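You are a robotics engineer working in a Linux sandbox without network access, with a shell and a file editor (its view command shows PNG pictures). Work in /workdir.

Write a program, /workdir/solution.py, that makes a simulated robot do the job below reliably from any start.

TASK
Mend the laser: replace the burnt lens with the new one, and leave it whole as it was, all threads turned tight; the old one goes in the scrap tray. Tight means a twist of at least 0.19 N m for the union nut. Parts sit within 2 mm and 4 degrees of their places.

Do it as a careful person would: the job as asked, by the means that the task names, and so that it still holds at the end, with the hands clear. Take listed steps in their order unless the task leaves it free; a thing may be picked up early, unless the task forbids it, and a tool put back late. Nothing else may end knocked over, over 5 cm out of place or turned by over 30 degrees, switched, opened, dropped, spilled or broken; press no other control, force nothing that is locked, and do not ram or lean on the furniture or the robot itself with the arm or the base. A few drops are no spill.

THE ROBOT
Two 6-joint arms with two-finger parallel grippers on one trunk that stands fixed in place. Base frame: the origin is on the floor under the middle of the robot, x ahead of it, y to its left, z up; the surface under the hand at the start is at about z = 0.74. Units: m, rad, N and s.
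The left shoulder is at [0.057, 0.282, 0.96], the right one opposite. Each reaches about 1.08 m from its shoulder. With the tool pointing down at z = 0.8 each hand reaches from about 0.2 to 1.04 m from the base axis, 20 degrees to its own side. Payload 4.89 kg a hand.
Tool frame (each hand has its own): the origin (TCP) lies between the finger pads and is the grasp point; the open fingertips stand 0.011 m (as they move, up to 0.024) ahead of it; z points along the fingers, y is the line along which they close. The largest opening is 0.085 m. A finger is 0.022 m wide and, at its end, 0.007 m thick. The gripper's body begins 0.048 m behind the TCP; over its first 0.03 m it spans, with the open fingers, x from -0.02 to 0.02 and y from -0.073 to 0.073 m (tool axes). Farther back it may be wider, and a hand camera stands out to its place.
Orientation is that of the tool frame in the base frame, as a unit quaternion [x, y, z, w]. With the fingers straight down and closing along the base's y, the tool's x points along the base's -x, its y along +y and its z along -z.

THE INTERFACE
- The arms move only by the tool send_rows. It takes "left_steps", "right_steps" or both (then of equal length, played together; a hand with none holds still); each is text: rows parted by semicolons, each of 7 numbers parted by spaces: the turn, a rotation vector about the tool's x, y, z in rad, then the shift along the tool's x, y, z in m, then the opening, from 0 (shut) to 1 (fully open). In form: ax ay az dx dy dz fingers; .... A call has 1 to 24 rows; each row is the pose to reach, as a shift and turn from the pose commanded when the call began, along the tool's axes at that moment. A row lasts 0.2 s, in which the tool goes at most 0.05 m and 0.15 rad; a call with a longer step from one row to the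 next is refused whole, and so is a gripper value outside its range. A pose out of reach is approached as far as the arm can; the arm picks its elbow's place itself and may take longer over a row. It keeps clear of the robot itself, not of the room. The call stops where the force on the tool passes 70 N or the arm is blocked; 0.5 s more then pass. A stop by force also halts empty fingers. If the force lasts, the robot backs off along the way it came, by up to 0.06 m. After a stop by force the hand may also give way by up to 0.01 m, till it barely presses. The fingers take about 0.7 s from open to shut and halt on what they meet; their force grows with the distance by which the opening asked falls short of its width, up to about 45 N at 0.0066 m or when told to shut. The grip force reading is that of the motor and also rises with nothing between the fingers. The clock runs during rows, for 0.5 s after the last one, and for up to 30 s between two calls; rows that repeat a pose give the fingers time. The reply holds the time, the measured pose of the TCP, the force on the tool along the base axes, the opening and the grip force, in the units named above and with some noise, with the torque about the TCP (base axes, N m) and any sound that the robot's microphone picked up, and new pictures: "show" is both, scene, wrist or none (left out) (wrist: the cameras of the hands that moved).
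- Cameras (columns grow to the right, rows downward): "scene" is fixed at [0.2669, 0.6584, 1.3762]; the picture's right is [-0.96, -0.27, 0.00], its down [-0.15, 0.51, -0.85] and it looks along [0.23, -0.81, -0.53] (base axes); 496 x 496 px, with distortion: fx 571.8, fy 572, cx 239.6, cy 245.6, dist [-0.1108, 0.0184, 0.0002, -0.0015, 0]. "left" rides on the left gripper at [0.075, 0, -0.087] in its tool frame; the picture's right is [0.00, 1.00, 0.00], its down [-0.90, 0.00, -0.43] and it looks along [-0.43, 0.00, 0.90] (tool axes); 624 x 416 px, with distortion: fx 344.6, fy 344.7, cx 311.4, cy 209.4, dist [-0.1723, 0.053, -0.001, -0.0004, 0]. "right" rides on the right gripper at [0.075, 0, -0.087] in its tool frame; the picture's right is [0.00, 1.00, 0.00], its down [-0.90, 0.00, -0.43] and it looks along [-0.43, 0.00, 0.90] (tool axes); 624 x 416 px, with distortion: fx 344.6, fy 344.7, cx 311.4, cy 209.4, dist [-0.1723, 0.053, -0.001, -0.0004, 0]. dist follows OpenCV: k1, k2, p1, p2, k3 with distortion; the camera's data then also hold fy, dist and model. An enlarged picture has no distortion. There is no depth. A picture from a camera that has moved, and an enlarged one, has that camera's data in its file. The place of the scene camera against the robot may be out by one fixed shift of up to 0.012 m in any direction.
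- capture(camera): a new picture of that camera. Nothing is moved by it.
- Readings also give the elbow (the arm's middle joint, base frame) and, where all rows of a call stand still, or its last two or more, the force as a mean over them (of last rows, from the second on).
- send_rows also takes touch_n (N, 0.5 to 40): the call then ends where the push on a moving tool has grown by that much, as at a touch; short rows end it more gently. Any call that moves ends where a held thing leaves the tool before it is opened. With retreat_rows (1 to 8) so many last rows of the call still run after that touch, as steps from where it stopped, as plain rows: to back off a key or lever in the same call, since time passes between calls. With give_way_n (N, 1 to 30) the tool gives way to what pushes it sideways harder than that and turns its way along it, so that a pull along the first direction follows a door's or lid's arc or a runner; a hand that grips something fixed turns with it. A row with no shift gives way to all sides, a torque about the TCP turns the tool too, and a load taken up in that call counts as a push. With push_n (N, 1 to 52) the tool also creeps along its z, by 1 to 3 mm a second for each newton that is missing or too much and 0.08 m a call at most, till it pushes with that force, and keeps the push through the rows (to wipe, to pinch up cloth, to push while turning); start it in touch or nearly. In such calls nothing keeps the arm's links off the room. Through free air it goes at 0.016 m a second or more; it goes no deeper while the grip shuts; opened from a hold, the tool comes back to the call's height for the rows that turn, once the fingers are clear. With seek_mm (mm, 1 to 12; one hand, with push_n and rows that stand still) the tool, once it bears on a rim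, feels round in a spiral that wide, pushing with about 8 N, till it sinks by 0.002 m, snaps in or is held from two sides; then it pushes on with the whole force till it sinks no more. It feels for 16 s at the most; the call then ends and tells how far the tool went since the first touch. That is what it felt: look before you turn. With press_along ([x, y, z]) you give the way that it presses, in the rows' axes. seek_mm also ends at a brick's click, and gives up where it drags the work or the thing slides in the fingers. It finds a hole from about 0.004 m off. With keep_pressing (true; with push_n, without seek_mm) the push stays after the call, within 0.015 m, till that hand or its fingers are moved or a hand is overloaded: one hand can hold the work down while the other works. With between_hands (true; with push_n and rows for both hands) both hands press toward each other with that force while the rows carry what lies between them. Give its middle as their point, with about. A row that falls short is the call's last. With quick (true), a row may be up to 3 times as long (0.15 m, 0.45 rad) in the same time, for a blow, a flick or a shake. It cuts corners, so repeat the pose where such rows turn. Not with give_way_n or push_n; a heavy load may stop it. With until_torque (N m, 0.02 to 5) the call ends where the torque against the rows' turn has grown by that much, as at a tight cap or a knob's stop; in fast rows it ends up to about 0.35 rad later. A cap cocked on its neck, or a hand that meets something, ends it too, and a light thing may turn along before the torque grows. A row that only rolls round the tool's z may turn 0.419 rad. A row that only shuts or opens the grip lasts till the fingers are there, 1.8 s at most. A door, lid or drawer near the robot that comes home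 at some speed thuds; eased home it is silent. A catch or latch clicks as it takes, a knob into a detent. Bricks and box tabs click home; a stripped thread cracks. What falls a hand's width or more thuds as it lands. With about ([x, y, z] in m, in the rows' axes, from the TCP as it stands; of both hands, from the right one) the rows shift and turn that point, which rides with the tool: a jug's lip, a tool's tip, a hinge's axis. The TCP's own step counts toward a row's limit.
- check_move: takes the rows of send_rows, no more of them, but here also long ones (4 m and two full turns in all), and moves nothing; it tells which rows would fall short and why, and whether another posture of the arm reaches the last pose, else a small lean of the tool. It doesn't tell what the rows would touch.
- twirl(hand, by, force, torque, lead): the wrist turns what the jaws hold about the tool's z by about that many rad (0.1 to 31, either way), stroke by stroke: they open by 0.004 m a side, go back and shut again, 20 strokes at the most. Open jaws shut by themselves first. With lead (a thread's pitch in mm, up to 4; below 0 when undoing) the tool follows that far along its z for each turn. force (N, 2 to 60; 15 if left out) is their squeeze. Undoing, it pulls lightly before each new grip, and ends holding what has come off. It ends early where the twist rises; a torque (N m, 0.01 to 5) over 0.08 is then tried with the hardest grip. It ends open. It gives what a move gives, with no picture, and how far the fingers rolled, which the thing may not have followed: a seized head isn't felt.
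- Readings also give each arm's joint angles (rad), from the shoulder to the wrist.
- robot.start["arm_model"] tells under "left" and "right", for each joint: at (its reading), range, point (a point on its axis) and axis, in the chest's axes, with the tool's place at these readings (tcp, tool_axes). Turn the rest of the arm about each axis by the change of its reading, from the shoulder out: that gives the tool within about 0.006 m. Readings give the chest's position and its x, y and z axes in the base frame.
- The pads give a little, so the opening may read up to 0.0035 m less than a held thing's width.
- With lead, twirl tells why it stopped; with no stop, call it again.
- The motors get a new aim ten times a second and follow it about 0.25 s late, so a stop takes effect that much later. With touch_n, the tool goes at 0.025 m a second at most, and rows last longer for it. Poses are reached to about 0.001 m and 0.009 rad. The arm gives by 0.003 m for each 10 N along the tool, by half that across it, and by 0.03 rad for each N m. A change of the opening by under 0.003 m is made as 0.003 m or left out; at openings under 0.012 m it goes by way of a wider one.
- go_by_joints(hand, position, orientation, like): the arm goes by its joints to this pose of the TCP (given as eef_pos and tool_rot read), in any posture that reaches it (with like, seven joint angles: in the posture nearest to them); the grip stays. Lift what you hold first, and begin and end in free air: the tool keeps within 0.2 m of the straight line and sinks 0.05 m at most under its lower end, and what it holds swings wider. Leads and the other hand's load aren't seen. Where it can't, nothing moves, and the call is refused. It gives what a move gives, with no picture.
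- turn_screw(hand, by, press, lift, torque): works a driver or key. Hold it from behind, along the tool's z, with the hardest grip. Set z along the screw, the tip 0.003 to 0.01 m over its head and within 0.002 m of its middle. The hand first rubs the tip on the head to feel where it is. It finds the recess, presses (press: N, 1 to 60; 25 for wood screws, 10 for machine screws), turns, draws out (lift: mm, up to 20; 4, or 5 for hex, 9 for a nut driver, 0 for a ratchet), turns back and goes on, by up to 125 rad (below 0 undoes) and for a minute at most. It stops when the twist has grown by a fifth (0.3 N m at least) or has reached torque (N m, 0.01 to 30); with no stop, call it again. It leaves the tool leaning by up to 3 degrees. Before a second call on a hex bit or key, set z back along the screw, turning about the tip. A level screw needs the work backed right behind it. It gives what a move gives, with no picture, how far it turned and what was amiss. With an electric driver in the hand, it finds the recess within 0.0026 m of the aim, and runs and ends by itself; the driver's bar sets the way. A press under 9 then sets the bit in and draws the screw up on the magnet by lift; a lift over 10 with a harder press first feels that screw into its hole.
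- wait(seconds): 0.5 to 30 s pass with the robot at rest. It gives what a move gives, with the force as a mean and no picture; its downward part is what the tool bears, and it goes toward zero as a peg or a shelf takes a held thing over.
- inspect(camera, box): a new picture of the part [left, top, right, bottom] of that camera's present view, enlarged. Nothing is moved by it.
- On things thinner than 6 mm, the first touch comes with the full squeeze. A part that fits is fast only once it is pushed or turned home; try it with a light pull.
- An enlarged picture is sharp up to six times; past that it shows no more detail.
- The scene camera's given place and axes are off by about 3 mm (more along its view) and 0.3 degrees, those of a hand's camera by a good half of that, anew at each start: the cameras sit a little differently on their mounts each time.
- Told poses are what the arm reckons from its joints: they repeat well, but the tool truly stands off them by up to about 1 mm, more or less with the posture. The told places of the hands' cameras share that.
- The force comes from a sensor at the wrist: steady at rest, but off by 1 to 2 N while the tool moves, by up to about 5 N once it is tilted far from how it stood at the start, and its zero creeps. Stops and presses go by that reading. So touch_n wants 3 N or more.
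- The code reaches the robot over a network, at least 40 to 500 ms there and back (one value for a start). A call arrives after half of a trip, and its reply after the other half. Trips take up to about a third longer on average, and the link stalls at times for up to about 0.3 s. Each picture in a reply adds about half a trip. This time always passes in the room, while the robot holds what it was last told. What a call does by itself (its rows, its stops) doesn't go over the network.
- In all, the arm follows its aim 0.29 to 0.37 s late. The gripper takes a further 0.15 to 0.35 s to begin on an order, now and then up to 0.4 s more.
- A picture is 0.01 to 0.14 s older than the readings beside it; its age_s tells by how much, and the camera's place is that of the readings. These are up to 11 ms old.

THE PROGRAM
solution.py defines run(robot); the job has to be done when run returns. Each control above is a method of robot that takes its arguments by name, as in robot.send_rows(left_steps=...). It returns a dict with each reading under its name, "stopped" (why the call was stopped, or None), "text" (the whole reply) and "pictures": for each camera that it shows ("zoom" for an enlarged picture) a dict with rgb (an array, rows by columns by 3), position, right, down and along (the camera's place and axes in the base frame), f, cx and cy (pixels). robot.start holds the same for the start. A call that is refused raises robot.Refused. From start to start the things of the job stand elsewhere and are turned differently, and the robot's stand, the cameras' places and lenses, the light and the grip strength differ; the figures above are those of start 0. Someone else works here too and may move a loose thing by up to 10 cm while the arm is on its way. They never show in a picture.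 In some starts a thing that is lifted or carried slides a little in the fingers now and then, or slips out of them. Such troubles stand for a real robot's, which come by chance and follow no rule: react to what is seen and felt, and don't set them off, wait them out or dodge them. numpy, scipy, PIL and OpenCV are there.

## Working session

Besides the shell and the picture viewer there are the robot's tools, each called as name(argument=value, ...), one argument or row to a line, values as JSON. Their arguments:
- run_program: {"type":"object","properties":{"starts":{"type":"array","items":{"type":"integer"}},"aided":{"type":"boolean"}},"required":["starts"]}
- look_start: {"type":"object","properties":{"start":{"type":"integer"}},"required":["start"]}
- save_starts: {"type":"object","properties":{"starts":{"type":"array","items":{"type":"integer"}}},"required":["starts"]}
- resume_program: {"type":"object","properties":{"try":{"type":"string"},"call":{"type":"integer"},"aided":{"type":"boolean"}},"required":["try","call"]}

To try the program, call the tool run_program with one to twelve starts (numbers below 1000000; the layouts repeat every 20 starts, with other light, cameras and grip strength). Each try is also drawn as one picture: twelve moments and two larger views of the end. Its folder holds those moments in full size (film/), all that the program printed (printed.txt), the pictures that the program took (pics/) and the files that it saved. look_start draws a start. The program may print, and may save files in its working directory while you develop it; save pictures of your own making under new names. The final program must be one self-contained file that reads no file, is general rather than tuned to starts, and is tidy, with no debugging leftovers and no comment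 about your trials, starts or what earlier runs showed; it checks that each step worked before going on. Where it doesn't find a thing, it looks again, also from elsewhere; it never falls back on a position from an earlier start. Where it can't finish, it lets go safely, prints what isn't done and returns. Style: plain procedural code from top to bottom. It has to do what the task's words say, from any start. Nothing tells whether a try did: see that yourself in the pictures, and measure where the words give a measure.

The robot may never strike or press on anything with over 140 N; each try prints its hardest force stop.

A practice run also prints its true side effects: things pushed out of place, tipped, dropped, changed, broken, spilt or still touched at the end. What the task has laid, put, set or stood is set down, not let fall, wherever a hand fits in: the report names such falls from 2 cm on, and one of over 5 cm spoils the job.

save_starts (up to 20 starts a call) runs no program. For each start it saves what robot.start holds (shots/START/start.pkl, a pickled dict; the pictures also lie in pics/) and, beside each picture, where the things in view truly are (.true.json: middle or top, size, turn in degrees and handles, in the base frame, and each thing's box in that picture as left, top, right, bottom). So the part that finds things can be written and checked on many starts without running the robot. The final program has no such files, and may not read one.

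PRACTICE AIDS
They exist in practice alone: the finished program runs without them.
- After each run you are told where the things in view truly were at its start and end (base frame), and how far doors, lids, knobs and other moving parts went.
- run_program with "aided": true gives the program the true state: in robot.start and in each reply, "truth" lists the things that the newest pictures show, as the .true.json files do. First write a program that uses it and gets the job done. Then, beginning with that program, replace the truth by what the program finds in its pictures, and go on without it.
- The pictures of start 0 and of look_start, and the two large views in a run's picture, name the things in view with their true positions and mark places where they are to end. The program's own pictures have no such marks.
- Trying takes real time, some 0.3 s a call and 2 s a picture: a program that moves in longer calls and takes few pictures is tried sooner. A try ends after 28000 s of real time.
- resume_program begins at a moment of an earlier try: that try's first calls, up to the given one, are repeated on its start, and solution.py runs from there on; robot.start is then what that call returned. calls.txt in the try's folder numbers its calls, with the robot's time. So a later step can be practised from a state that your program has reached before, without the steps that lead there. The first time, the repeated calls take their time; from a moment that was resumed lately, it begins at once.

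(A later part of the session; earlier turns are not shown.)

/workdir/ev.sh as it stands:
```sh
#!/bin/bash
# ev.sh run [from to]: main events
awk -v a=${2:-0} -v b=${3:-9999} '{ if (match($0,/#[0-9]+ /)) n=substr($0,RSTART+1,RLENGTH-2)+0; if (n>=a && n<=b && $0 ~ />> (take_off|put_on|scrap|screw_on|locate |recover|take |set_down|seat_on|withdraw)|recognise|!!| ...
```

```bash
cd /workdir && sed -n 930,1210p main.py; diff v/final_v6e.py main.py
```

```text
    for level, step in ((0.006, 0.004), (-0.014, 0.001), (-0.034, 0.001)):
        if move(job, position_for(job, place + level * UP, yaw, lean), step=step, touch_n=4):
            break
    if job.position[2] > position_for(job, place, yaw, lean)[2] + 0.009:
        return False
    job.loose[job.held.pile.names[0]] = load_at(job, job.position, job.turn)
    let_go(job)
    return True


def park(job):
    """Set the held pile down on free table, as nearly upright as the hand can turn it."""
    for lean in [righting_lean(job.held.axis, job.lean)] * 3 + [0.0]:
        pose = parking_pose(job, lean)
        if pose and set_down(job, *pose, lean):
            return
        if pose:
            job.wood[apart(job.cells, pose[0]) < 0.04] = False
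    raise Stuck('there is no free place on the table to park a part')


def resting_level(job, pile):
    """The height of a pile's foot when it is put on the head; the nut then rests on top of its thread."""
    return job.table + pile.seat + (THREAD_LENGTH if pile.names[0] == 'nut' else 0)


def seat_on_head(job):
    """Lower the held pile onto the head till it bears on its seat. Returns whether it got there."""
    def pose(nudge, level):
        yaw, lean = np.clip(job.yaw, STROKE_YAWS[0], 3.0), righting_lean(job.held.axis, job.lean)
        return position_for(job, np.array([*job.head[:2], level]) + nudge, yaw, lean), yaw, lean

    seat, above = resting_level(job, job.held.pile), job.table + job.held.pile.clear + 0.012
    travel(job, *pose(0, above))
    for nudge in [0, 0, *circle(0.002, 0, 6)]:
        look_at_load(job)
        move(job, *pose(nudge, above))
        touched = (move(job, *pose(nudge, seat + 0.006), step=0.004, touch_n=4)
                   or move(job, *pose(nudge, seat - 0.005), step=0.001, touch_n=4))
        level = load_at(job, job.position, job.turn).foot[2]
        if not touched or level < seat + 0.002:
            return touched
        above = level + 0.005
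        move(job, job.aim + 0.005 * UP)
    return False


def recover(job):
    """After a slip or a missed grip, open the fingers, rise clear and map the table anew."""
    job.held, job.slipped = None, True
    set_fingers(job, max(job.opening, job.width + 0.004))
    set_fingers(job, max(job.opening, 0.07))
    travel(job, *search_views(job)[0])
    job.tray = spot_tray(job, take_picture(job)) or job.tray


# ---------------------------------------------------------------- the thread

def comes_free(job, nut):
    """Pull lightly on the nut if it is near the top of its thread. If the thread still holds it, go back."""
    if nut.foot[2] < resting_level(job, nut.pile) - 0.001:
        return False
    before = job.position[2]
    send(job, [[0, 0, 0, 0, 0, -0.002], [0, 0, 0, 0, 0, -0.004], [0, 0, 0, 0, 0, -0.004]])
    if job.position[2] > before + 0.0025:
        return True
    send(job, [[0, 0, 0, 0, 0, 0.004]])
    return False


def nut_at(job, level):
    """The nut on its thread, with its foot as near to a level as the thread allows."""
    nut = on_seat(job, 'nut')
    return thing_at(nut.pile, nut.foot + np.clip(level - nut.foot[2], 0, THREAD_LENGTH) * UP)


def unscrew(job, level):
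    """Undo the nut, whose foot is at this level, by half turns till it comes free, and lift it off."""
    nut = nut_at(job, level)
    width = 2 * nut.pile.radius
    close_on(job, reach_for(job, nut, STROKE_YAWS[0], 0.0, width), width)
    for stroke in range(15):
        if comes_free(job, nut):
            lift(job, job.table + nut.pile.clear + 0.012 - load_at(job, job.position, job.turn).low)
            return
        if stroke:
            job.held = None
            set_fingers(job, width + 0.014)
            roll(job, -np.pi)
            close_on(job, nut, width)
        roll(job, np.pi, PITCH / 2)
        nut = nut_at(job, nut.foot[2] + PITCH / 2)
    raise Stuck('the nut does not come off its thread')


def tighten(job, zero):
    """Build up the last twist in small steps and read it at rest, as the wrist relaxes after a stop."""
    for _ in range(6):
        if job.twist - zero > TIGHT or roll(job, -0.09, step=0.004, until_torque=TIGHT + 0.05 + zero - job.twist):
            break
    for _ in range(20):
        if job.twist - zero > TIGHT:
            return True
        roll(job, -0.005)
    return False


def screw_on(job):
    """Run the nut that rests on its thread down by half turns and tighten it. Returns the twist reached."""
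    nut = nut_at(job, np.inf)
    width = 2 * nut.pile.radius
    reach_for(job, nut, STROKE_YAWS[1], 0.0, width)
    for _ in range(14):
        zero = job.twist
        try:
            close_on(job, nut, width)
            send(job, [[0, 0, 0, 0, 0, 0.001]])
            if roll(job, -np.pi, -PITCH / 2, step=0.14, until_torque=0.12) and tighten(job, zero):
                twist = job.twist - zero
                let_go(job)
                return twist
            nut = nut_at(job, nut.foot[2] - PITCH / 2)
        except Slipped:
            pass
        job.held = None
        set_fingers(job, width + 0.014)
        roll(job, STROKE_YAWS[1] - job.yaw)
        move(job, grip_position(nut, job.yaw, 0.0), STROKE_YAWS[1], 0.0)
    raise Stuck('the nut does not get tight')


# ---------------------------------------------------------------- the steps

def take_off(job, names):
    """Take these parts off the head and park them."""
    thing = on_seat(job, *names)
    for _ in range(TRIES):
        try:
            if names == ('nut',) and thing.upright:
                unscrew(job, thing.foot[2])
            else:
                take(job, thing)
            park(job)
        except Slipped:
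            recover(job)
        thing = find_on_head(job, names)
        if thing is None:
            return
    raise Stuck(f'the {names[0]} could not be taken off')


def set_in_tray(job):
    """Set the held pile down in the middle of the scrap tray, and look again if something is beneath it."""
    for _ in range(3):
        locate_tray(job)
        place = job.tray[0] + TRAY_FLOOR * UP
        poses = [(position_for(job, place, yaw, lean), yaw, lean) for yaw in job.yaw + YAWS for lean in LEANS]
        (_, yaw, lean), _ = roomiest(job, poses, room(job, height_map(job), poses, job.width + 0.014))
        if set_down(job, place, yaw, lean):
            return
    raise Stuck('the burnt lens could not be set down in the scrap tray')


def scrap(job, names):
    """Take the burnt lens from the head, or from wherever it has got to, and see that it ends in the scrap tray."""
    thing = None
    for tries_left in reversed(range(TRIES)):
        try:
            take(job, clear_of_walls(job, thing or find_on_head(job, names) or locate(job, names)))
            set_in_tray(job)
        except Slipped:
            recover(job)
            thing = None
            if tries_left:
                continue
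        locate_tray(job)
        thing = locate(job, names)
        if beyond_tray(job, thing.middle) < -0.005 and thing.low < job.table + 0.012:
            return
    raise Stuck('the burnt lens could not be brought to the scrap tray')


def put_on(job, names):
    """Fetch these parts from the table and seat them on the head, lowest first."""
    askew = None
    for _ in range(TRIES + 3 * len(names)):
        thing, askew = askew or clear_of_walls(job, locate(job, names)), None
        try:
            take(job, thing)
            if not thing.upright:
                park(job)
                continue
            if seat_on_head(job):
                let_go(job)
            else:
                park(job)
        except Slipped:
            recover(job)
        thing = find_on_head(job, names)
        if thing is None:
            if names[0] in BENEATH:
                restore(job, BENEATH[names[0]])
            continue
        job.loose.pop(names[0], None)
        if apart(thing.foot, job.head) > 0.0018 or thing.foot[2] > resting_level(job, thing.pile) + 0.002:
            askew = thing
        else:
            names = names[len(thing.pile.names):]
            if not names:
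                return
    raise Stuck(f'the {names[0]} could not be seated')


def restore(job, names):
    """Put back those of these fitted parts that have been knocked off the head."""
    thing = find_on_head(job, names)
    missing = names[len(thing.pile.names):] if thing else names
    if missing:
        put_on(job, missing)


def fasten(job, names):
    """Screw the nut down and see that it is tight on its seat."""
    twist = screw_on(job)
    nut = find_on_head(job, names)
    if nut is None or nut.foot[2] > job.table + nut.pile.seat + 0.002:
        raise Stuck('the nut is tight but not down on its seat')
    print(f'The nut is on its seat and tight at {twist:.2f} N m.')


def survey(job, names):
    """Find and measure the head, and make sure that the new lens and the scrap tray are there."""
    park_left_arm(job.robot)
    job.head = find_head(job)
    measure_head(job)
    locate(job, names)
    locate_tray(job)


def withdraw(job):
    """Set down whatever is still held, and take the open hand up and away from the head."""
    try:
        if job.held:
            park(job)
    except Slipped:
        job.held = None
    except Exception:
        job.held = None
        for _ in range(10):
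            if move(job, job.aim - 0.03 * UP, step=0.002, touch_n=4):
                break
    set_fingers(job, max(job.opening, job.width + 0.014))
    move(job, [*job.aim[:2], max(job.aim[2], job.table + 0.3)], step=0.025)


def run(robot):
    job = SimpleNamespace(robot=robot, shoulder=np.array(robot.start['chest position']) + [0.06, -0.42, 0],
                          opening=FULL_OPENING, held=None, slipped=False, failed_grips=[],
                          camera_error=np.zeros(3), wood_saturation=0.28,
                          table=0.74, head=None, tray=None, loose={}, cells=None, wood=None, ever_bare=None)
    note_readings(job, robot.start)
    set_aim(job, job.position, job.turn)
    steps = [('find the head, the new lens and the scrap tray', survey, ('new lens',)),
             ('unscrew the nut', take_off, ('nut',)),
             ('take the rings and cones off', take_off, STACK),
             ('put the burnt lens in the scrap tray', scrap, ('burnt lens',)),
             ('fit the new lens', put_on, ('new lens',)),
             ('put the rings and cones back', put_on, STACK),
             ('put the nut back', put_on, ('nut',)),
             ('tighten the nut', fasten, ('nut',))]
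    try:
        while steps:
            _, step, names = steps[0]
            step(job, names)
            steps.pop(0)
        print('The laser is mended.')
    except Exception as trouble:
        print(f'Stopped: {str(trouble) or "a part slipped"}. Not done: {"; ".join(name for name, _, _ in steps)}.')
    withdraw(job)
67a68
> BENEATH = {'seal ring': ('new lens',), 'nut': STACK}
317c318
<     merit, _, thing = max(ranked, key=lambda entry: entry[0], default=(0, 0, None))
---
>     merit, floor, thing = max(ranked, key=lambda entry: entry[0], default=(0, 0, None))
322a324,325
>         # Depth is what the pictures tell least surely, and nothing stands lower than what it rests on.
>         thing = thing_at(thing.pile, thing.foot + max(floor - thing.low, 0) * UP, axis)
471c474
< def known_things(job):
---
> def known_things(job, head_height=HEAD_HEIGHT):
473c476
<     return [(job.head, 0.031, job.table + HEAD_HEIGHT)] + [(thing.middle, thing.radius, thing.high)
---
>     return [(job.head, 0.031, job.table + head_height)] + [(thing.middle, thing.radius, thing.high)
477c480
< def table_in_view(job, pic):
---
> def table_in_view(job, pic, head_height=HEAD_HEIGHT):
481c484
<     for middle, radius, top in known_things(job):
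---
>     for middle, radius, top in known_things(job, head_height):
658,659c661,662
< def blobs(job, pic, names):
<     """The places in a picture with a spot of a part's colour and about its size, as (name, place).
---
> def blobs(job, pic, names, least):
>     """The places in a picture with a spot of a part's colour and size that scores over a least, as (name, place).
664c667
<     seen = table_in_view(job, pic)
---
>     seen = table_in_view(job, pic, min(pile_of(name).clear for name in names))
673c676
<                   for merit, place in peaks(places, (score > 0.25) * (2 + score - doubt), 0, 2 * radius)]
---
>                   for merit, place in peaks(places, (score > least) * (2 + score - doubt), 0, 2 * radius)]
684c687,688
<     for view in [None] + search_views(job) * 2:
---
>     # Plain spots are sought from all sides before doubtful ones, which may be the corner of a sheet.
>     for view, least in [(None, 0)] + [(view, least) for least in (0.5, 0.25, 0.25) for view in search_views(job)]:
687c691
<             spots = [(name, place) for name, place in blobs(job, take_picture(job), sorted(missing))
---
>             spots = [(name, place) for name, place in blobs(job, take_picture(job), sorted(missing), least)
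803,805c807,809
<         gaps = room(job, heights, poses, min(width + 0.018, FULL_OPENING))
<         for failed in job.failed_grips:
<             gaps -= 0.02 * (abs(frames[:, :, 1] @ failed[:, 1]) > 0.9) * (frames[:, :, 2] @ failed[:, 2] > 0.95)
---
>         failures = sum((abs(frames[:, :, 1] @ failed[:, 1]) > 0.9) * (frames[:, :, 2] @ failed[:, 2] > 0.95)
>                        for failed in job.failed_grips)
>         gaps = room(job, heights, poses, min(width + 0.018, FULL_OPENING)) - 0.03 * failures / (failures + 0.5)
830,831c834,838
<     travel(job, position + back, yaw, lean)
<     if thing.pile.names[0] in job.loose:
---
>     loose = thing.pile.names[0] in job.loose
>     travel(job, position + back + 0.08 * loose * UP, yaw, lean)
>     if loose:
>         if move(job, position + back, yaw, lean, step=0.005, touch_n=5):
>             raise Slipped
1112c1119
<             if not (thing.upright and seat_on_head(job)):
---
>             if not thing.upright:
1115c1122,1125
<             let_go(job)
---
>             if seat_on_head(job):
>                 let_go(job)
>             else:
>                 park(job)
1120,1121c1130,1131
<             if names == ('nut',):
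<                 restore_stack(job)
---
>             if names[0] in BENEATH:
>                 restore(job, BENEATH[names[0]])
1133,1137c1143,1148
< def restore_stack(job):
<     """Put back those rings and cones that a falling nut has knocked off the head."""
<     thing = find_on_head(job, STACK)
<     if thing is None or thing.pile.names != STACK:
<         put_on(job, STACK[len(thing.pile.names):] if thing else STACK)
---
> def restore(job, names):
>     """Put back those of these fitted parts that have been knocked off the head."""
>     thing = find_on_head(job, names)
>     missing = names[len(thing.pile.names):] if thing else names
>     if missing:
>         put_on(job, missing)
```

```bash
cd /workdir && printf "import sys\nsys.path.insert(0,'/workdir')\nfrom drop import run\n" > solution.py && cat dev.py | head -80
```

```text
"""development wrapper: logs calls, fits and truth; the program itself is main.py"""
import sys, time, pickle, functools, importlib, traceback, numpy as np
sys.path.insert(0,'/workdir')
import main as M
np.set_printoptions(precision=4,suppress=True,linewidth=250)
LOG=[]; S={'n':0,'clock':0,'truth':{},'pics':[], 'depth':0,'full':{}}
def log(*a):
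    with open('log.txt','a') as f: f.write('  '*S['depth']+' '.join(str(x) for x in a)+'\n')
NAMES={'union nut':'nut','outer cone':'cone','inner cone':'inner','powder ring':'powder','seal ring':'seal','new lens':'new','burnt lens':'burnt','scrap tray':'tray'}
class Spy:
    Refused=Exception
    def __init__(s,r): s.r=r; s.start=r.start; s.Refused=r.Refused; s.truth(r.start)
    def truth(s,r):
        t=r.get('truth') or []
        if isinstance(t,dict): t=t.get('things',[])
        out=[]
        for o in t:
            if o['name'] in NAMES and 'centre' in o:
                c=o.get('centre',o.get('top')); v=(round(c[0]*1000),round(c[1]*1000),round(o['foot_top_z'][0]*1000) if 'foot_top_z' in o else c[2],o.get('tilt'))
                if S['truth'].get(o['name'])!=v: out.append('%s%s'%(NAMES[o['name']],v))
                S['truth'][o['name']]=v; S['full'][o['name']]=o
        if out: log('TRUTH',*out)
    def __getattr__(s,name):
        fn=getattr(s.r,name)
        def call(**kw):
            r=fn(**kw); S['n']+=1; S['clock']=r.get('clock',0)
            ex=[l for l in r['text'].split('\n') if not l.startswith(('left_','right_','chest','clock')) and 'joints allow' not in l and 'pics/' not in l and l.strip()]
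            opts={k:v for k,v in kw.items() if 'steps' not in k}; rows=kw.get('right_steps','')
            if 'right_eef_pos' in r:
                log('#%d t%.1f'%(S['n'],S['clock']),name[:4],opts or '','n%d'%len(rows.split(';')) if rows else '','p',np.round(np.array(r['right_eef_pos'])*1000,1),'F',r['right_ft_force'],'Tz',r['right_wrist_torque'][2],'w',r['right_width'],'g',r['right_grasp_force'],'|'.join(ex)[:230])
            else: log('#%d'%S['n'],name,'|'.join(ex)[:300])
            s.truth(r); return r
        return call
def short(x):
    if isinstance(x,np.ndarray): return str(np.round(x*1000,1)) if x.size<=3 else 'arr'
    if isinstance(x,(tuple,list)): return '('+', '.join(short(v) for v in x)+')' if len(x)<7 else 'list%d'%len(x)
    if isinstance(x,dict): return '{}'
    if isinstance(x,(float,np.floating)): return '%.3f'%x
    if hasattr(x,'robot'): return ''
    if hasattr(x,'pile'): return '<%s foot %s tilt %.0f hd %.0f>'%('+'.join(n.split()[0] for n in x.pile.names),short(x.foot),np.degrees(np.arccos(np.clip(x.axis[2],-1,1))),np.degrees(np.arctan2(x.axis[1],x.axis[0])))
    return str(x)
def trace(name,head=True,after=None):
    if not hasattr(M,name): return
    fn=getattr(M,name)
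    @functools.wraps(fn)
    def w(*a,**k):
        if head: log('>>',name,*[short(x) for x in a]); S['depth']+=1
        t=time.process_time()
        try: r=fn(*a,**k)
        except Exception as e:
            if head: S['depth']-=1
            log('!!',name,type(e).__name__,e); raise
        if head: S['depth']-=1
        if r is not None or after or not head: log('<<',name,short(r),after(*a) if after else '','cpu%.1f'%(time.process_time()-t))
        return r
    setattr(M,name,w)
def setup():
    importlib.reload(M)
    for n in ('find_head','locate','locate_tray','find_on_head','take','park','set_down','seat_on_head','unscrew','screw_on','recover','take_off','put_on','let_go','lift','reach_for','scrap','withdraw','clear_of_walls'): trace(n)
    trace('measure_head',after=lambda j:'head %s table %.4f cam %s'%(short(j.head),j.table,short(j.camera_error)))
    trace('look_at_load',False,after=lambda j:'foot %s tilt %.1f'%(short(j.held.foot),np.degrees(np.arctan2(-j.held.axis[0],-j.held.axis[2]))))
    for n in ('spot_tray','parking_pose','choose_grip','blobs'): trace(n,False)
    rec=M.recognise; fr=M.fit_rims
    def recognise(pics,guesses,span,**k):
        S['quiet']=True; t=time.process_time(); r=rec(pics,guesses,span,**k); m=0
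        if r is not None:
            q,a=fr(pics,r,np.eye(3)*.001,blurs=(.6,)); l=M.likeness(pics,r,np.zeros((1,3)))[0]; m=a*l*(np.mean([len(M.rims_in_view(p,r)[0]) for p in pics])/400)**.4
        S['quiet']=False; log('<< recognise n%d'%len(guesses),short(r),'merit %.3f'%m,'pic%d'%len(S['pics']),'cpu%.1f'%(time.process_time()-t)); return r
    def fit_rims(*a,**k):
        r=fr(*a,**k)
        if not S.get('quiet'): log('<< fit_rims',short(r))
        return r
    M.recognise=recognise; M.fit_rims=fit_rims
    tp=M.take_picture
    def take(job,*a,**k):
        p=tp(job,*a,**k); S['job']=job; h=job.held
        S['pics'].append(dict(n=S['n'],cam=job.camera_error.copy(),truth=dict(S['truth']),full=dict(S['full']),held=h and (h.pile.names,h.foot,h.axis),position=job.position.copy(),quat=job.turn.as_quat(),width=job.width)); return p
    M.take_picture=take
def finish():
    job=S.get('job')
```

run_program(
  starts=[2119,127,2203,5204,2205,5206,4207,6208],
  aided=true,
)

```text
start 2119: the program ran to its end; ended at 1196 s after 601 calls; force stops 0; side effects: none; picture: runs/044_start2119/film.png
truly, at the start (base frame, m): new lens middle [0.389, 0.074, 0.748], turned 103.0 degrees; outer cone middle [0.48, 0.065, 0.876], turned -90.0 degrees; union nut middle [0.48, 0.065, 0.839], turned -90.0 degrees; scrap tray top [0.549, -0.075, 0.744], turned 65.0 degrees; black sample mount middle [0.5, -0.2, 0.75], turned -90.0 degrees; blue tray middle [0.555, 0.408, 0.757], turned -90.0 degrees; sample box left back ear middle [0.549, -0.289, 0.741], turned to 0.0 degrees (shut 90.0, open 0.0); green sample mount middle [0.39, -0.2, 0.75], turned -90.0 degrees; scrap tray middle [0.549, -0.075, 0.752], turned -115.0 degrees; sample box left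 side middle [0.453, -0.289, 0.741], turned to 0.0 degrees (shut 90.0, open 0.0); nozzle tip middle [0.405, 0.312, 0.756], turned 90.0 degrees; nozzle tip middle [0.405, 0.362, 0.756], turned 90.0 degrees; sample box left lid wing middle [0.643, -0.298, 0.741], turned to 0.0 degrees (shut 90.0, open 0.0); sample box left front ear middle [0.356, -0.289, 0.741], turned to 0.0 degrees (shut 90.0, open 0.0); sample box back wall middle [0.55, -0.4, 0.741], turned to -0.0 degrees (shut 90.0, open 0.0); nozzle tip middle [0.355, 0.312, 0.756], turned 90.0 degrees
truly, at the end (base frame, m): new lens middle [0.48, 0.065, 0.823], turned 103.0 degrees; seal ring middle [0.479, 0.064, 0.834], turned -54.0 degrees; powder ring middle [0.479, 0.064, 0.845], turned -54.0 degrees; inner cone middle [0.57, 0.158, 0.761], turned -59.0 degrees; outer cone middle [0.578, 0.162, 0.761], turned -59.0 degrees; union nut middle [0.597, 0.083, 0.775], turned 82.0 degrees; burnt lens middle [0.549, -0.078, 0.752], turned -90.0 degrees; scrap tray top [0.549, -0.075, 0.744], turned 65.0 degrees; scrap tray middle [0.549, -0.075, 0.752], turned -115.0 degrees; head leaflet middle [0.758, 0.046, 0.873], turned -86.0 degrees; nozzle tip middle [0.405, 0.312, 0.756], turned 90.0 degrees; black sample mount middle [0.5, -0.2, 0.75], turned -90.0 degrees; nozzle tip middle [0.405, 0.362, 0.756], turned 90.0 degrees; blue tray middle [0.555, 0.408, 0.757], turned -90.0 degrees; nozzle tip middle [0.355, 0.312, 0.756], turned 90.0 degrees; green sample mount middle [0.39, -0.2, 0.75], turned -90.0 degrees
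truly, parts that move: sample box left back ear turns from 90 (shut) to 0 (open) degrees: 0 at the start, 0 to 0 on the way, 0 at the end; sample box left side turns from 90 (shut) to 0 (open) degrees: 0 at the start, 0 to 0 on the way, 0 at the end; sample box left lid wing turns from 90 (shut) to 0 (open) degrees: 0 at the start, 0 to 0 on the way, 0 at the end; sample box left front ear turns from 90 (shut) to 0 (open) degrees: 0 at the start, 0 to 0 on the way, 0 at the end; sample box back wall turns from 90 (shut) to 0 (open) degrees: -0 at the start, -0 to -0 on the way, -0 at the end; sample box lid turns from 90 (shut) to 0 (open) degrees: 0 at the start, 0 to 0 on the way, 0 at the end
Stopped: the inner cone could not be seated. Not done: put the rings and cones back; put the nut back; tighten the nut.

start 127: the program ran to its end; ended at 545 s after 306 calls; force stops 0; side effects: none; picture: runs/044_start127/film.png
truly, at the start (base frame, m): new lens middle [0.809, -0.054, 0.748], turned 102.0 degrees; outer cone middle [0.78, 0.065, 0.876], turned -90.0 degrees; union nut middle [0.78, 0.065, 0.839], turned -90.0 degrees; scrap tray top [0.906, -0.086, 0.744], turned 91.0 degrees; nozzle tip middle [0.605, 0.312, 0.756], turned 90.0 degrees; nozzle tip middle [0.655, 0.312, 0.756], turned 90.0 degrees; nozzle tip middle [0.705, 0.312, 0.756], turned 90.0 degrees; nozzle tip middle [0.605, 0.362, 0.756], turned 90.0 degrees; nozzle tip middle [0.655, 0.362, 0.756], turned 90.0 degrees; nozzle tip middle [0.705, 0.362, 0.756], turned 90.0 degrees; green sample mount middle [0.69, -0.2, 0.75], turned -90.0 degrees; sample box left front ear middle [0.656, -0.289, 0.741], turned to 0.0 degrees (shut 90.0, open 0.0); blue tray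 middle [0.855, 0.408, 0.757], turned -90.0 degrees
truly, at the end (base frame, m): new lens middle [0.78, 0.065, 0.823], turned 101.0 degrees; inner cone middle [0.78, 0.065, 0.867], turned -90.0 degrees; outer cone middle [0.78, 0.065, 0.876], turned -90.0 degrees; union nut middle [0.78, 0.065, 0.839], turned 85.0 degrees; burnt lens middle [0.905, -0.084, 0.752], turned -64.0 degrees; scrap tray top [0.906, -0.086, 0.744], turned 91.0 degrees; scrap tray middle [0.906, -0.086, 0.752], turned -89.0 degrees; nozzle tip middle [0.705, 0.312, 0.756], turned 90.0 degrees; black sample mount middle [0.8, -0.2, 0.75], turned -90.0 degrees; head leaflet middle [1.115, 0.069, 0.873], turned -84.0 degrees; nozzle tip middle [0.655, 0.312, 0.756], turned 90.0 degrees; green sample mount middle [0.69, -0.2, 0.75], turned -90.0 degrees; nozzle tip middle [0.605, 0.312, 0.756], turned 90.0 degrees; nozzle tip middle [0.705, 0.362, 0.756], turned 90.0 degrees; nozzle tip middle [0.605, 0.362, 0.756], turned 90.0 degrees; nozzle tip middle [0.655, 0.362, 0.756], turned 90.0 degrees
truly, parts that move: sample box left front ear turns from 90 (shut) to 0 (open) degrees: 0 at the start, 0 to 0 on the way, 0 at the end; sample box left side turns from 90 (shut) to 0 (open) degrees: 0 at the start, 0 to 0 on the way, 0 at the end; sample box left back ear turns from 90 (shut) to 0 (open) degrees: 0 at the start, 0 to 0 on the way, 0 at the end; sample box left lid wing turns from 90 (shut) to 0 (open) degrees: 0 at the start, 0 to 0 on the way, 0 at the end; sample box back wall turns from 90 (shut) to 0 (open) degrees: -0 at the start, -0 to -0 on the way, -0 at the end; sample box lid turns from 90 (shut) to 0 (open) degrees: 0 at the start, 0 to 0 on the way, 0 at the end; sample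 box lid flap turns from 90 (shut) to 0 (open) degrees: 0 at the start, 0 to 0 on the way, 0 at the end
The nut is on its seat and tight at 0.48 N m.
The laser is mended.

start 2203: the program ran to its end; ended at 571 s after 320 calls; force stops 0; side effects: none; picture: runs/044_start2203/film.png
truly, at the start (base frame, m): new lens middle [0.638, 0.118, 0.748], turned 112.0 degrees; outer cone middle [0.53, 0.065, 0.876], turned -90.0 degrees; union nut middle [0.53, 0.065, 0.839], turned -90.0 degrees; scrap tray top [0.637, -0.054, 0.744], turned 107.0 degrees; nozzle tip middle [0.455, 0.312, 0.756], turned 90.0 degrees; black sample mount middle [0.55, -0.2, 0.75], turned -90.0 degrees; nozzle tip middle [0.455, 0.362, 0.756], turned 90.0 degrees; sample box left back ear middle [0.599, -0.289, 0.741], turned to 0.0 degrees (shut 90.0, open 0.0); blue tray middle [0.605, 0.408, 0.757], turned -90.0 degrees; nozzle tip middle [0.405, 0.312, 0.756], turned 90.0 degrees; sample box left lid wing middle [0.693, -0.298, 0.741], turned to 0.0 degrees (shut 90.0, open 0.0); sample box left side middle [0.503, -0.289, 0.741], turned to 0.0 degrees (shut 90.0, open 0.0); nozzle tip middle [0.405, 0.362, 0.756], turned 90.0 degrees; green sample mount middle [0.44, -0.2, 0.75], turned -90.0 degrees; sample box back wall middle [0.6, -0.4, 0.741], turned to -0.0 degrees (shut 90.0, open 0.0); nozzle tip middle [0.355, 0.312, 0.756], turned 90.0 degrees
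truly, at the end (base frame, m): new lens middle [0.53, 0.065, 0.823], turned 112.0 degrees; inner cone middle [0.53, 0.065, 0.867], turned -73.0 degrees; outer cone middle [0.53, 0.065, 0.876], turned -73.0 degrees; union nut middle [0.53, 0.065, 0.839], turned 101.0 degrees; burnt lens middle [0.636, -0.055, 0.752], turned 31.0 degrees; scrap tray top [0.637, -0.054, 0.744], turned 107.0 degrees; scrap tray middle [0.637, -0.054, 0.752], turned -73.0 degrees; head leaflet middle [0.844, 0.093, 0.873], turned -94.0 degrees; nozzle tip middle [0.455, 0.312, 0.756], turned 90.0 degrees; nozzle tip middle [0.455, 0.362, 0.756], turned 90.0 degrees; black sample mount middle [0.55, -0.2, 0.75], turned -90.0 degrees; nozzle tip middle [0.405, 0.362, 0.756], turned 90.0 degrees; nozzle tip middle [0.405, 0.312, 0.756], turned 90.0 degrees; nozzle tip middle [0.355, 0.362, 0.756], turned 90.0 degrees; green sample mount middle [0.44, -0.2, 0.75], turned -90.0 degrees; blue tray middle [0.605, 0.408, 0.757], turned -90.0 degrees
truly, parts that move: sample box left back ear turns from 90 (shut) to 0 (open) degrees: 0 at the start, 0 to 0 on the way, 0 at the end; sample box left lid wing turns from 90 (shut) to 0 (open) degrees: 0 at the start, 0 to 0 on the way, 0 at the end; sample box left side turns from 90 (shut) to 0 (open) degrees: 0 at the start, 0 to 0 on the way, 0 at the end; sample box back wall turns from 90 (shut) to 0 (open) degrees: -0 at the start, -0 to -0 on the way, -0 at the end; sample box lid turns from 90 (shut) to 0 (open) degrees: 0 at the start, 0 to 0 on the way, 0 at the end; sample box left front ear turns from 90 (shut) to 0 (open) degrees: 0 at the start, 0 to 0 on the way, 0 at the end; sample box front wall turns from 90 (shut) to 0 (open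) degrees: -0 at the start, -0 to -0 on the way, -0 at the end
The nut is on its seat and tight at 0.44 N m.
The laser is mended.

start 5204: the program ran to its end; ended at 339 s after 216 calls; force stops 0; side effects: none; picture: runs/044_start5204/film.png
truly, at the start (base frame, m): new lens middle [0.414, 0.016, 0.748], turned 164.0 degrees; outer cone middle [0.48, -0.085, 0.876], turned -90.0 degrees; union nut middle [0.48, -0.085, 0.839], turned -90.0 degrees; scrap tray top [0.612, -0.166, 0.744], turned 62.0 degrees; nozzle tip middle [0.405, 0.162, 0.756], turned 90.0 degrees; blue tray middle [0.555, 0.258, 0.757], turned -90.0 degrees; nozzle tip middle [0.405, 0.212, 0.756], turned 90.0 degrees; nozzle tip middle [0.355, 0.162, 0.756], turned 90.0 degrees; black sample mount middle [0.5, -0.35, 0.75], turned -90.0 degrees; head leaflet middle [0.804, -0.106, 0.873], turned -92.0 degrees; nozzle tip middle [0.355, 0.212, 0.756], turned 90.0 degrees; sample box left back ear middle [0.549, -0.439, 0.741], turned to 0.0 degrees (shut 90.0, open 0.0); sample box left lid wing middle [0.643, -0.448, 0.741], turned to 0.0 degrees (shut 90.0, open 0.0); sample box left side middle [0.453, -0.439, 0.741], turned to 0.0 degrees (shut 90.0, open 0.0); nozzle tip middle [0.305, 0.162, 0.756], turned 90.0 degrees; scrap tray middle [0.612, -0.166, 0.752], turned -118.0 degrees
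truly, at the end (base frame, m): new lens middle [0.48, -0.086, 0.823], turned 157.0 degrees; seal ring middle [0.481, -0.171, 0.751], turned -88.0 degrees; powder ring middle [0.468, -0.231, 0.748], turned -82.0 degrees; inner cone middle [0.469, -0.231, 0.77], turned -80.0 degrees; outer cone middle [0.469, -0.231, 0.779], turned -75.0 degrees; union nut middle [0.592, -0.02, 0.775], turned 87.0 degrees; burnt lens middle [0.611, -0.166, 0.752], turned -98.0 degrees; scrap tray top [0.612, -0.166, 0.744], turned 62.0 degrees; black sample mount middle [0.5, -0.35, 0.75], turned -90.0 degrees; green sample mount middle [0.39, -0.35, 0.75], turned -90.0 degrees; scrap tray middle [0.612, -0.166, 0.752], turned -118.0 degrees; sample box left side middle [0.453, -0.439, 0.741], turned to 0.0 degrees (shut 90.0, open 0.0); sample box left back ear middle [0.549, -0.439, 0.741], turned to 0.0 degrees (shut 90.0, open 0.0); sample box left front ear middle [0.356, -0.439, 0.741], turned to 0.0 degrees (shut 90.0, open 0.0); sample box left lid wing middle [0.643, -0.448, 0.741], turned to 0.0 degrees (shut 90.0, open 0.0); head leaflet middle [0.804, -0.106, 0.873], turned -92.0 degrees
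truly, parts that move: sample box left back ear turns from 90 (shut) to 0 (open) degrees: 0 at the start, 0 to 0 on the way, 0 at the end; sample box left lid wing turns from 90 (shut) to 0 (open) degrees: 0 at the start, 0 to 0 on the way, 0 at the end; sample box left side turns from 90 (shut) to 0 (open) degrees: 0 at the start, 0 to 0 on the way, 0 at the end; sample box back wall turns from 90 (shut) to 0 (open) degrees: -0 at the start, -0 to -0 on the way, -0 at the end; sample box lid turns from 90 (shut) to 0 (open) degrees: 0 at the start, 0 to 0 on the way, 0 at the end; sample box left front ear turns from 90 (shut) to 0 (open) degrees: 0 at the start, 0 to 0 on the way, 0 at the end; sample box lid flap turns from 90 (shut) to 0 (open) degrees: 0 at the start, 0 to 0 on the way, 0 at the end
Stopped: the arm met something on its way. Not done: put the rings and cones back; put the nut back; tighten the nut.

start 2205: the program ran to its end; ended at 564 s after 336 calls; force stops 0; side effects: none; picture: runs/044_start2205/film.png
truly, at the start (base frame, m): new lens middle [0.342, -0.055, 0.748], turned -134.0 degrees; outer cone middle [0.43, 0.065, 0.876], turned -90.0 degrees; union nut middle [0.43, 0.065, 0.839], turned -90.0 degrees; scrap tray top [0.502, -0.073, 0.744], turned 81.0 degrees; head leaflet middle [0.704, 0.057, 0.873], turned -98.0 degrees; blue tray middle [0.505, 0.408, 0.757], turned -90.0 degrees; black sample mount middle [0.45, -0.2, 0.75], turned -90.0 degrees; scrap tray middle [0.502, -0.073, 0.752], turned -99.0 degrees; sample box left back ear middle [0.499, -0.289, 0.741], turned to 0.0 degrees (shut 90.0, open 0.0); sample box left lid wing middle [0.593, -0.298, 0.741], turned to 0.0 degrees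 (shut 90.0, open 0.0); green sample mount middle [0.34, -0.2, 0.75], turned -90.0 degrees; sample box left side middle [0.403, -0.289, 0.741], turned to 0.0 degrees (shut 90.0, open 0.0); nozzle tip middle [0.355, 0.312, 0.756], turned 90.0 degrees; nozzle tip middle [0.355, 0.362, 0.756], turned 90.0 degrees
truly, at the end (base frame, m): inner cone middle [0.43, 0.065, 0.867], turned -71.0 degrees; outer cone middle [0.43, 0.066, 0.876], turned -71.0 degrees; union nut middle [0.43, 0.065, 0.839], turned 88.0 degrees; burnt lens middle [0.501, -0.074, 0.752], turned -124.0 degrees; scrap tray top [0.502, -0.073, 0.744], turned 81.0 degrees; scrap tray middle [0.502, -0.073, 0.752], turned -99.0 degrees; head leaflet middle [0.704, 0.057, 0.873], turned -98.0 degrees; nozzle tip middle [0.355, 0.312, 0.756], turned 90.0 degrees; blue tray middle [0.505, 0.408, 0.757], turned -90.0 degrees; black sample mount middle [0.45, -0.2, 0.75], turned -90.0 degrees; nozzle tip middle [0.305, 0.312, 0.756], turned 90.0 degrees; nozzle tip middle [0.355, 0.362, 0.756], turned 90.0 degrees; green sample mount middle [0.34, -0.2, 0.75], turned -90.0 degrees; nozzle tip middle [0.255, 0.312, 0.756], turned 90.0 degrees; nozzle tip middle [0.305, 0.362, 0.756], turned 90.0 degrees; nozzle tip middle [0.255, 0.362, 0.756], turned 90.0 degrees
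truly, parts that move: sample box left back ear turns from 90 (shut) to 0 (open) degrees: 0 at the start, 0 to 0 on the way, 0 at the end; sample box left lid wing turns from 90 (shut) to 0 (open) degrees: 0 at the start, 0 to 0 on the way, 0 at the end; sample box left side turns from 90 (shut) to 0 (open) degrees: 0 at the start, 0 to 0 on the way, 0 at the end; sample box left front ear turns from 90 (shut) to 0 (open) degrees: 0 at the start, 0 to 0 on the way, 0 at the end; sample box front wall turns from 90 (shut) to 0 (open) degrees: -0 at the start, -0 to -0 on the way, -0 at the end; sample box wall top turns from 90 (shut) to 0 (open) degrees: 0 at the start, 0 to 0 on the way, 0 at the end; sample box inner wall turns from 90 (shut) to 0 (open) degrees: 0 at the start, 0 to 0 on the way, 0 at the end; sample box back wall turns from 90 (shut) to 0 (open) degrees: -0 at the start, -0 to -0 on the way, -0 at the end
The nut is on its seat and tight at 0.50 N m.
The laser is mended.

start 5206: the program ran to its end; ended at 2596 s after 1513 calls; force stops 0; side effects: hd seal on the floor; picture: runs/044_start5206/film.png
truly, at the start (base frame, m): new lens middle [0.639, 0.133, 0.748], turned -102.0 degrees; outer cone middle [0.53, 0.065, 0.876], turned -90.0 degrees; union nut middle [0.53, 0.065, 0.839], turned -90.0 degrees; scrap tray top [0.51, -0.074, 0.744], turned 80.0 degrees; nozzle tip middle [0.455, 0.312, 0.756], turned 90.0 degrees; black sample mount middle [0.55, -0.2, 0.75], turned -90.0 degrees; nozzle tip middle [0.405, 0.312, 0.756], turned 90.0 degrees; nozzle tip middle [0.455, 0.362, 0.756], turned 90.0 degrees; nozzle tip middle [0.405, 0.362, 0.756], turned 90.0 degrees; green sample mount middle [0.44,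 -0.2, 0.75], turned -90.0 degrees; scrap tray middle [0.51, -0.074, 0.752], turned -100.0 degrees; nozzle tip middle [0.355, 0.312, 0.756], turned 90.0 degrees; nozzle tip middle [0.355, 0.362, 0.756], turned 90.0 degrees; sample box left side middle [0.503, -0.289, 0.741], turned to 0.0 degrees (shut 90.0, open 0.0); sample box left back ear middle [0.599, -0.289, 0.741], turned to 0.0 degrees (shut 90.0, open 0.0); blue tray middle [0.605, 0.408, 0.757], turned -90.0 degrees
truly, at the end (base frame, m): new lens middle [0.53, 0.065, 0.823], turned -101.0 degrees; powder ring middle [0.475, 0.302, 0.748], turned -124.0 degrees; inner cone middle [0.573, 0.205, 0.759], turned -37.0 degrees; outer cone middle [0.565, 0.204, 0.755], turned 59.0 degrees; union nut middle [0.651, 0.039, 0.775], turned 83.0 degrees; burnt lens middle [0.511, -0.075, 0.752], turned -81.0 degrees; scrap tray top [0.51, -0.074, 0.744], turned 80.0 degrees; scrap tray middle [0.51, -0.074, 0.752], turned -100.0 degrees; head leaflet middle [0.859, 0.056, 0.873], turned -74.0 degrees; black sample mount middle [0.55, -0.2, 0.75], turned -90.0 degrees; nozzle tip middle [0.452, 0.323, 0.756], turned 91.0 degrees; nozzle tip middle [0.405, 0.312, 0.756], turned 90.0 degrees; green sample mount middle [0.44, -0.2, 0.75], turned -90.0 degrees; nozzle tip middle [0.455, 0.362, 0.756], turned 90.0 degrees; nozzle tip middle [0.355, 0.312, 0.756], turned 90.0 degrees; nozzle tip middle [0.405, 0.362, 0.756], turned 90.0 degrees
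truly, parts that move: sample box left side turns from 90 (shut) to 0 (open) degrees: 0 at the start, 0 to 0 on the way, 0 at the end; sample box left back ear turns from 90 (shut) to 0 (open) degrees: 0 at the start, 0 to 0 on the way, 0 at the end; sample box left front ear turns from 90 (shut) to 0 (open) degrees: 0 at the start, 0 to 0 on the way, 0 at the end; sample box left lid wing turns from 90 (shut) to 0 (open) degrees: 0 at the start, 0 to 0 on the way, 0 at the end; sample box back wall turns from 90 (shut) to 0 (open) degrees: -0 at the start, -0 to -0 on the way, -0 at the end; sample box front wall turns from 90 (shut) to 0 (open) degrees: -0 at the start, -0 to -0 on the way, -0 at the end; sample box wall top turns from 90 (shut) to 0 (open) degrees: 0 at the start, 0 to 0 on the way, 0 at the end; sample box lid flap turns from 90 (shut) to 0 (open) degrees: 0 at the start, 0 to 0 on the way, 0 at the end
Stopped: the seal ring could not be seated. Not done: put the rings and cones back; put the nut back; tighten the nut.

start 4207: the program ran to its end; ended at 930 s after 564 calls; force stops 0; side effects: hd nut on the floor; picture: runs/044_start4207/film.png
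truly, at the start (base frame, m): new lens middle [0.809, -0.054, 0.748], turned 102.0 degrees; outer cone middle [0.78, 0.065, 0.876], turned -90.0 degrees; union nut middle [0.78, 0.065, 0.839], turned -90.0 degrees; scrap tray top [0.906, -0.086, 0.744], turned 91.0 degrees; nozzle tip middle [0.655, 0.312, 0.756], turned 90.0 degrees; nozzle tip middle [0.605, 0.312, 0.756], turned 90.0 degrees; nozzle tip middle [0.705, 0.312, 0.756], turned 90.0 degrees; nozzle tip middle [0.655, 0.362, 0.756], turned 90.0 degrees; nozzle tip middle [0.605, 0.362, 0.756], turned 90.0 degrees; nozzle tip middle [0.705, 0.362, 0.756], turned 90.0 degrees; blue tray middle [0.855, 0.408, 0.757], turned -90.0 degrees; green sample mount middle [0.69, -0.2, 0.75], turned -90.0 degrees; sample box left front ear middle [0.656, -0.289, 0.741], turned to 0.0 degrees (shut 90.0, open 0.0); sample box inner wall middle [0.612, -0.4, 0.741], turned to 0.0 degrees (shut 90.0, open 0.0); sample box left side middle [0.753, -0.289, 0.741], turned to 0.0 degrees (shut 90.0, open 0.0); sample box wall top middle [0.634, -0.4, 0.741], turned to 0.0 degrees (shut 90.0, open 0.0)
truly, at the end (base frame, m): new lens middle [0.78, 0.065, 0.823], turned 116.0 degrees; seal ring middle [0.78, 0.065, 0.834], turned -90.0 degrees; powder ring middle [0.78, 0.065, 0.845], turned -90.0 degrees; inner cone middle [0.78, 0.065, 0.867], turned -90.0 degrees; outer cone middle [0.78, 0.065, 0.876], turned -90.0 degrees; union nut middle [0.255, 0.509, 0.029], turned -75.0 degrees; burnt lens middle [0.904, -0.086, 0.752], turned 30.0 degrees; scrap tray top [0.906, -0.086, 0.744], turned 91.0 degrees; green sample mount middle [0.69, -0.2, 0.75], turned -90.0 degrees; black sample mount middle [0.8, -0.2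, 0.75], turned -90.0 degrees; sample box left side middle [0.753, -0.289, 0.741], turned to 0.0 degrees (shut 90.0, open 0.0); sample box left front ear middle [0.656, -0.289, 0.741], turned to 0.0 degrees (shut 90.0, open 0.0); scrap tray middle [0.906, -0.086, 0.752], turned -89.0 degrees; sample box left back ear middle [0.849, -0.289, 0.741], turned to 0.0 degrees (shut 90.0, open 0.0); nozzle tip middle [0.605, 0.362, 0.756], turned 90.0 degrees; sample box middle [0.753, -0.4, 0.741], turned -90.0 degrees
truly, parts that move: sample box left front ear turns from 90 (shut) to 0 (open) degrees: 0 at the start, 0 to 0 on the way, 0 at the end; sample box inner wall turns from 90 (shut) to 0 (open) degrees: 0 at the start, 0 to 0 on the way, 0 at the end; sample box left side turns from 90 (shut) to 0 (open) degrees: 0 at the start, 0 to 0 on the way, 0 at the end; sample box wall top turns from 90 (shut) to 0 (open) degrees: 0 at the start, 0 to 0 on the way, 0 at the end; sample box left back ear turns from 90 (shut) to 0 (open) degrees: 0 at the start, 0 to 0 on the way, 0 at the end; sample box left lid wing turns from 90 (shut) to 0 (open) degrees: 0 at the start, 0 to 0 on the way, 0 at the end; sample box back wall turns from 90 (shut) to 0 (open) degrees: -0 at the start, -0 to -0 on the way, -0 at the end; sample box lid turns from 90 (shut) to 0 (open) degrees: 0 at the start, 0 to 0 on the way, 0 at the end
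Stopped: the nut was not found. Not done: put the nut back; tighten the nut.

start 6208: the program ran to its end; ended at 598 s after 354 calls; force stops 0; side effects: none; picture: runs/044_start6208/film.png
truly, at the start (base frame, m): new lens middle [0.464, 0.175, 0.748], turned 11.0 degrees; outer cone middle [0.43, 0.015, 0.876], turned -90.0 degrees; union nut middle [0.43, 0.015, 0.839], turned -90.0 degrees; scrap tray top [0.534, -0.134, 0.744], turned 65.0 degrees; scrap tray middle [0.534, -0.134, 0.752], turned -115.0 degrees; black sample mount middle [0.45, -0.25, 0.75], turned -90.0 degrees; head leaflet middle [0.75, 0.024, 0.873], turned -95.0 degrees; sample box left back ear middle [0.499, -0.339, 0.741], turned to 0.0 degrees (shut 90.0, open 0.0); blue tray middle [0.505, 0.358, 0.757], turned -90.0 degrees; nozzle tip middle [0.355, 0.262, 0.756], turned 90.0 degrees; sample box left lid wing middle [0.593, -0.348, 0.741], turned to 0.0 degrees (shut 90.0, open 0.0); green sample mount middle [0.34, -0.25, 0.75], turned -90.0 degrees
truly, at the end (base frame, m): new lens middle [0.43, 0.015, 0.823], turned 10.0 degrees; inner cone middle [0.43, 0.016, 0.867], turned -108.0 degrees; outer cone middle [0.43, 0.016, 0.876], turned -108.0 degrees; union nut middle [0.43, 0.015, 0.839], turned 61.0 degrees; burnt lens middle [0.535, -0.133, 0.752], turned 57.0 degrees; scrap tray top [0.534, -0.133, 0.744], turned 65.0 degrees; scrap tray middle [0.534, -0.133, 0.752], turned -115.0 degrees; head leaflet middle [0.75, 0.024, 0.873], turned -95.0 degrees; nozzle tip middle [0.355, 0.262, 0.756], turned 90.0 degrees; black sample mount middle [0.45, -0.25, 0.75], turned -90.0 degrees; nozzle tip middle [0.305, 0.262, 0.756], turned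 90.0 degrees; green sample mount middle [0.34, -0.25, 0.75], turned -90.0 degrees; nozzle tip middle [0.255, 0.262, 0.756], turned 90.0 degrees; nozzle tip middle [0.355, 0.312, 0.756], turned 90.0 degrees; nozzle tip middle [0.305, 0.312, 0.756], turned 90.0 degrees; blue tray middle [0.505, 0.358, 0.757], turned -90.0 degrees
truly, parts that move: sample box left back ear turns from 90 (shut) to 0 (open) degrees: 0 at the start, 0 to 0 on the way, 0 at the end; sample box left lid wing turns from 90 (shut) to 0 (open) degrees: 0 at the start, 0 to 0 on the way, 0 at the end; sample box left side turns from 90 (shut) to 0 (open) degrees: 0 at the start, 0 to 0 on the way, 0 at the end; sample box left front ear turns from 90 (shut) to 0 (open) degrees: 0 at the start, 0 to 0 on the way, 0 at the end; sample box back wall turns from 90 (shut) to 0 (open) degrees: -0 at the start, -0 to -0 on the way, -0 at the end; sample box lid turns from 90 (shut) to 0 (open) degrees: 0 at the start, 0 to 0 on the way, 0 at the end; sample box lid flap turns from 90 (shut) to 0 (open) degrees: 0 at the start, 0 to 0 on the way, 0 at the end
The nut is on its seat and tight at 0.44 N m.
The laser is mended.
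```

```bash
cd /workdir && cp v/final_v6e.py solution.py; echo 4207; ./ev.sh 044_start4207 0 420 150 | tail -50; echo; echo 5204; ./ev.sh 044_start5204 150 420 150 | tail -40
```

```text
4207
168 >> locate (burnt lens)
176 << recognise n18 <burnt foot [904.1 -85.2 743.9] tilt 0 hd 0> merit 0.166 pic35
176 >> put_on (new lens)
176 >> locate (new lens)
184 << recognise n18 <new foot [809.4 -53.8 740.2] tilt 0 hd 0> merit 0.179 pic37
184 >> take <new foot [809.4 -53.8 740.2] tilt 0 hd 0>
184 << choose_grip (-0.300, 0.000, 0.044)
195 >> seat_on_head 
195 INJECT new lens 1 row 3
196 !! seat_on_head Slipped 
196 >> recover 
208 << recognise n1 None merit 0.000 pic42
208 >> locate (new lens)
218 << recognise n18 <new foot [809.5 -53.9 740.2] tilt 0 hd 0> merit 0.167 pic45
218 >> take <new foot [809.5 -53.9 740.2] tilt 0 hd 0>
218 << choose_grip (-0.302, 0.000, 0.044)
224 !! reach_for Slipped 
224 !! take Slipped 
224 >> recover 
236 << recognise n1 None merit 0.000 pic49
236 >> locate (new lens)
244 << recognise n18 None merit 0.000 pic51
254 << recognise n18 <new foot [ 757.8 -113.9 740.2] tilt 0 hd 0> merit 0.176 pic54
254 >> take <new foot [ 757.8 -113.9 740.2] tilt 0 hd 0>
254 << choose_grip (-1.500, 0.000, 0.044)
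265 >> seat_on_head 
271 << seat_on_head True
279 << recognise n1 <new foot [780.3 65.8 815.4] tilt 0 hd 0> merit 0.185 pic59
279 >> put_on (seal ring, powder ring, inner cone, outer cone)
279 >> locate (seal ring, powder ring, inner cone, outer cone)
287 << recognise n285 <seal+powder+inner+outer foot [710.6 -63.4 740.2] tilt 0 hd 0> merit 0.190 pic61
287 >> take <seal+powder+inner+outer foot [710.6 -63.4 740.2] tilt 0 hd 0>
287 << choose_grip (-1.199, 0.000, 0.044)
298 >> seat_on_head 
304 << seat_on_head True
312 << recognise n4 <seal+powder+inner+outer foot [780.1 66.1 827.6] tilt 0 hd 0> merit 0.207 pic66
312 >> put_on (nut)
312 >> locate (nut)
320 << recognise n18 None merit 0.000 pic69
327 << recognise n18 None merit 0.000 pic71
335 << recognise n18 None merit 0.000 pic73
344 << recognise n18 None merit 0.000 pic76
353 << recognise n18 None merit 0.000 pic79
363 << recognise n18 None merit 0.000 pic82
371 << recognise n18 None merit 0.000 pic84
380 << recognise n18 None merit 0.000 pic87
389 << recognise n18 None merit 0.000 pic90
398 << recognise n18 None merit 0.000 pic93
404 << recognise n18 None merit 0.000 pic95
411 << recognise n18 None merit 0.000 pic97

5204
152 << recognise n18 <burnt foot [ 612.1 -165.7 742.9] tilt 0 hd 0> merit 0.154 pic28
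152 >> put_on (new lens)
152 >> locate (new lens)
160 << recognise n18 <new foot [415.3 16. 739.7] tilt 0 hd 0> merit 0.165 pic30
160 >> take <new foot [415.3 16. 739.7] tilt 0 hd 0>
160 << choose_grip (-0.300, 0.000, 0.044)
171 >> seat_on_head 
177 << seat_on_head True
185 << recognise n1 <new foot [480.7 -84.5 814.8] tilt 0 hd 0> merit 0.189 pic35
185 >> put_on (seal ring, powder ring, inner cone, outer cone)
185 >> locate (seal ring, powder ring, inner cone, outer cone)
193 << recognise n285 <seal+powder+inner+outer foot [516.3 55.5 739.8] tilt 0 hd 0> merit 0.206 pic37
193 >> take <seal+powder+inner+outer foot [516.3 55.5 739.8] tilt 0 hd 0>
193 << choose_grip (0.302, 0.000, 0.044)
204 >> seat_on_head 
205 INJECT seal ring 1 row 5
206 !! seat_on_head Stuck the arm met something on its way
206 !! put_on Stuck the arm met something on its way
206 >> withdraw 
206 >> set_down [ 471.7 -229.6 739.7] 0.305 -0.007
```

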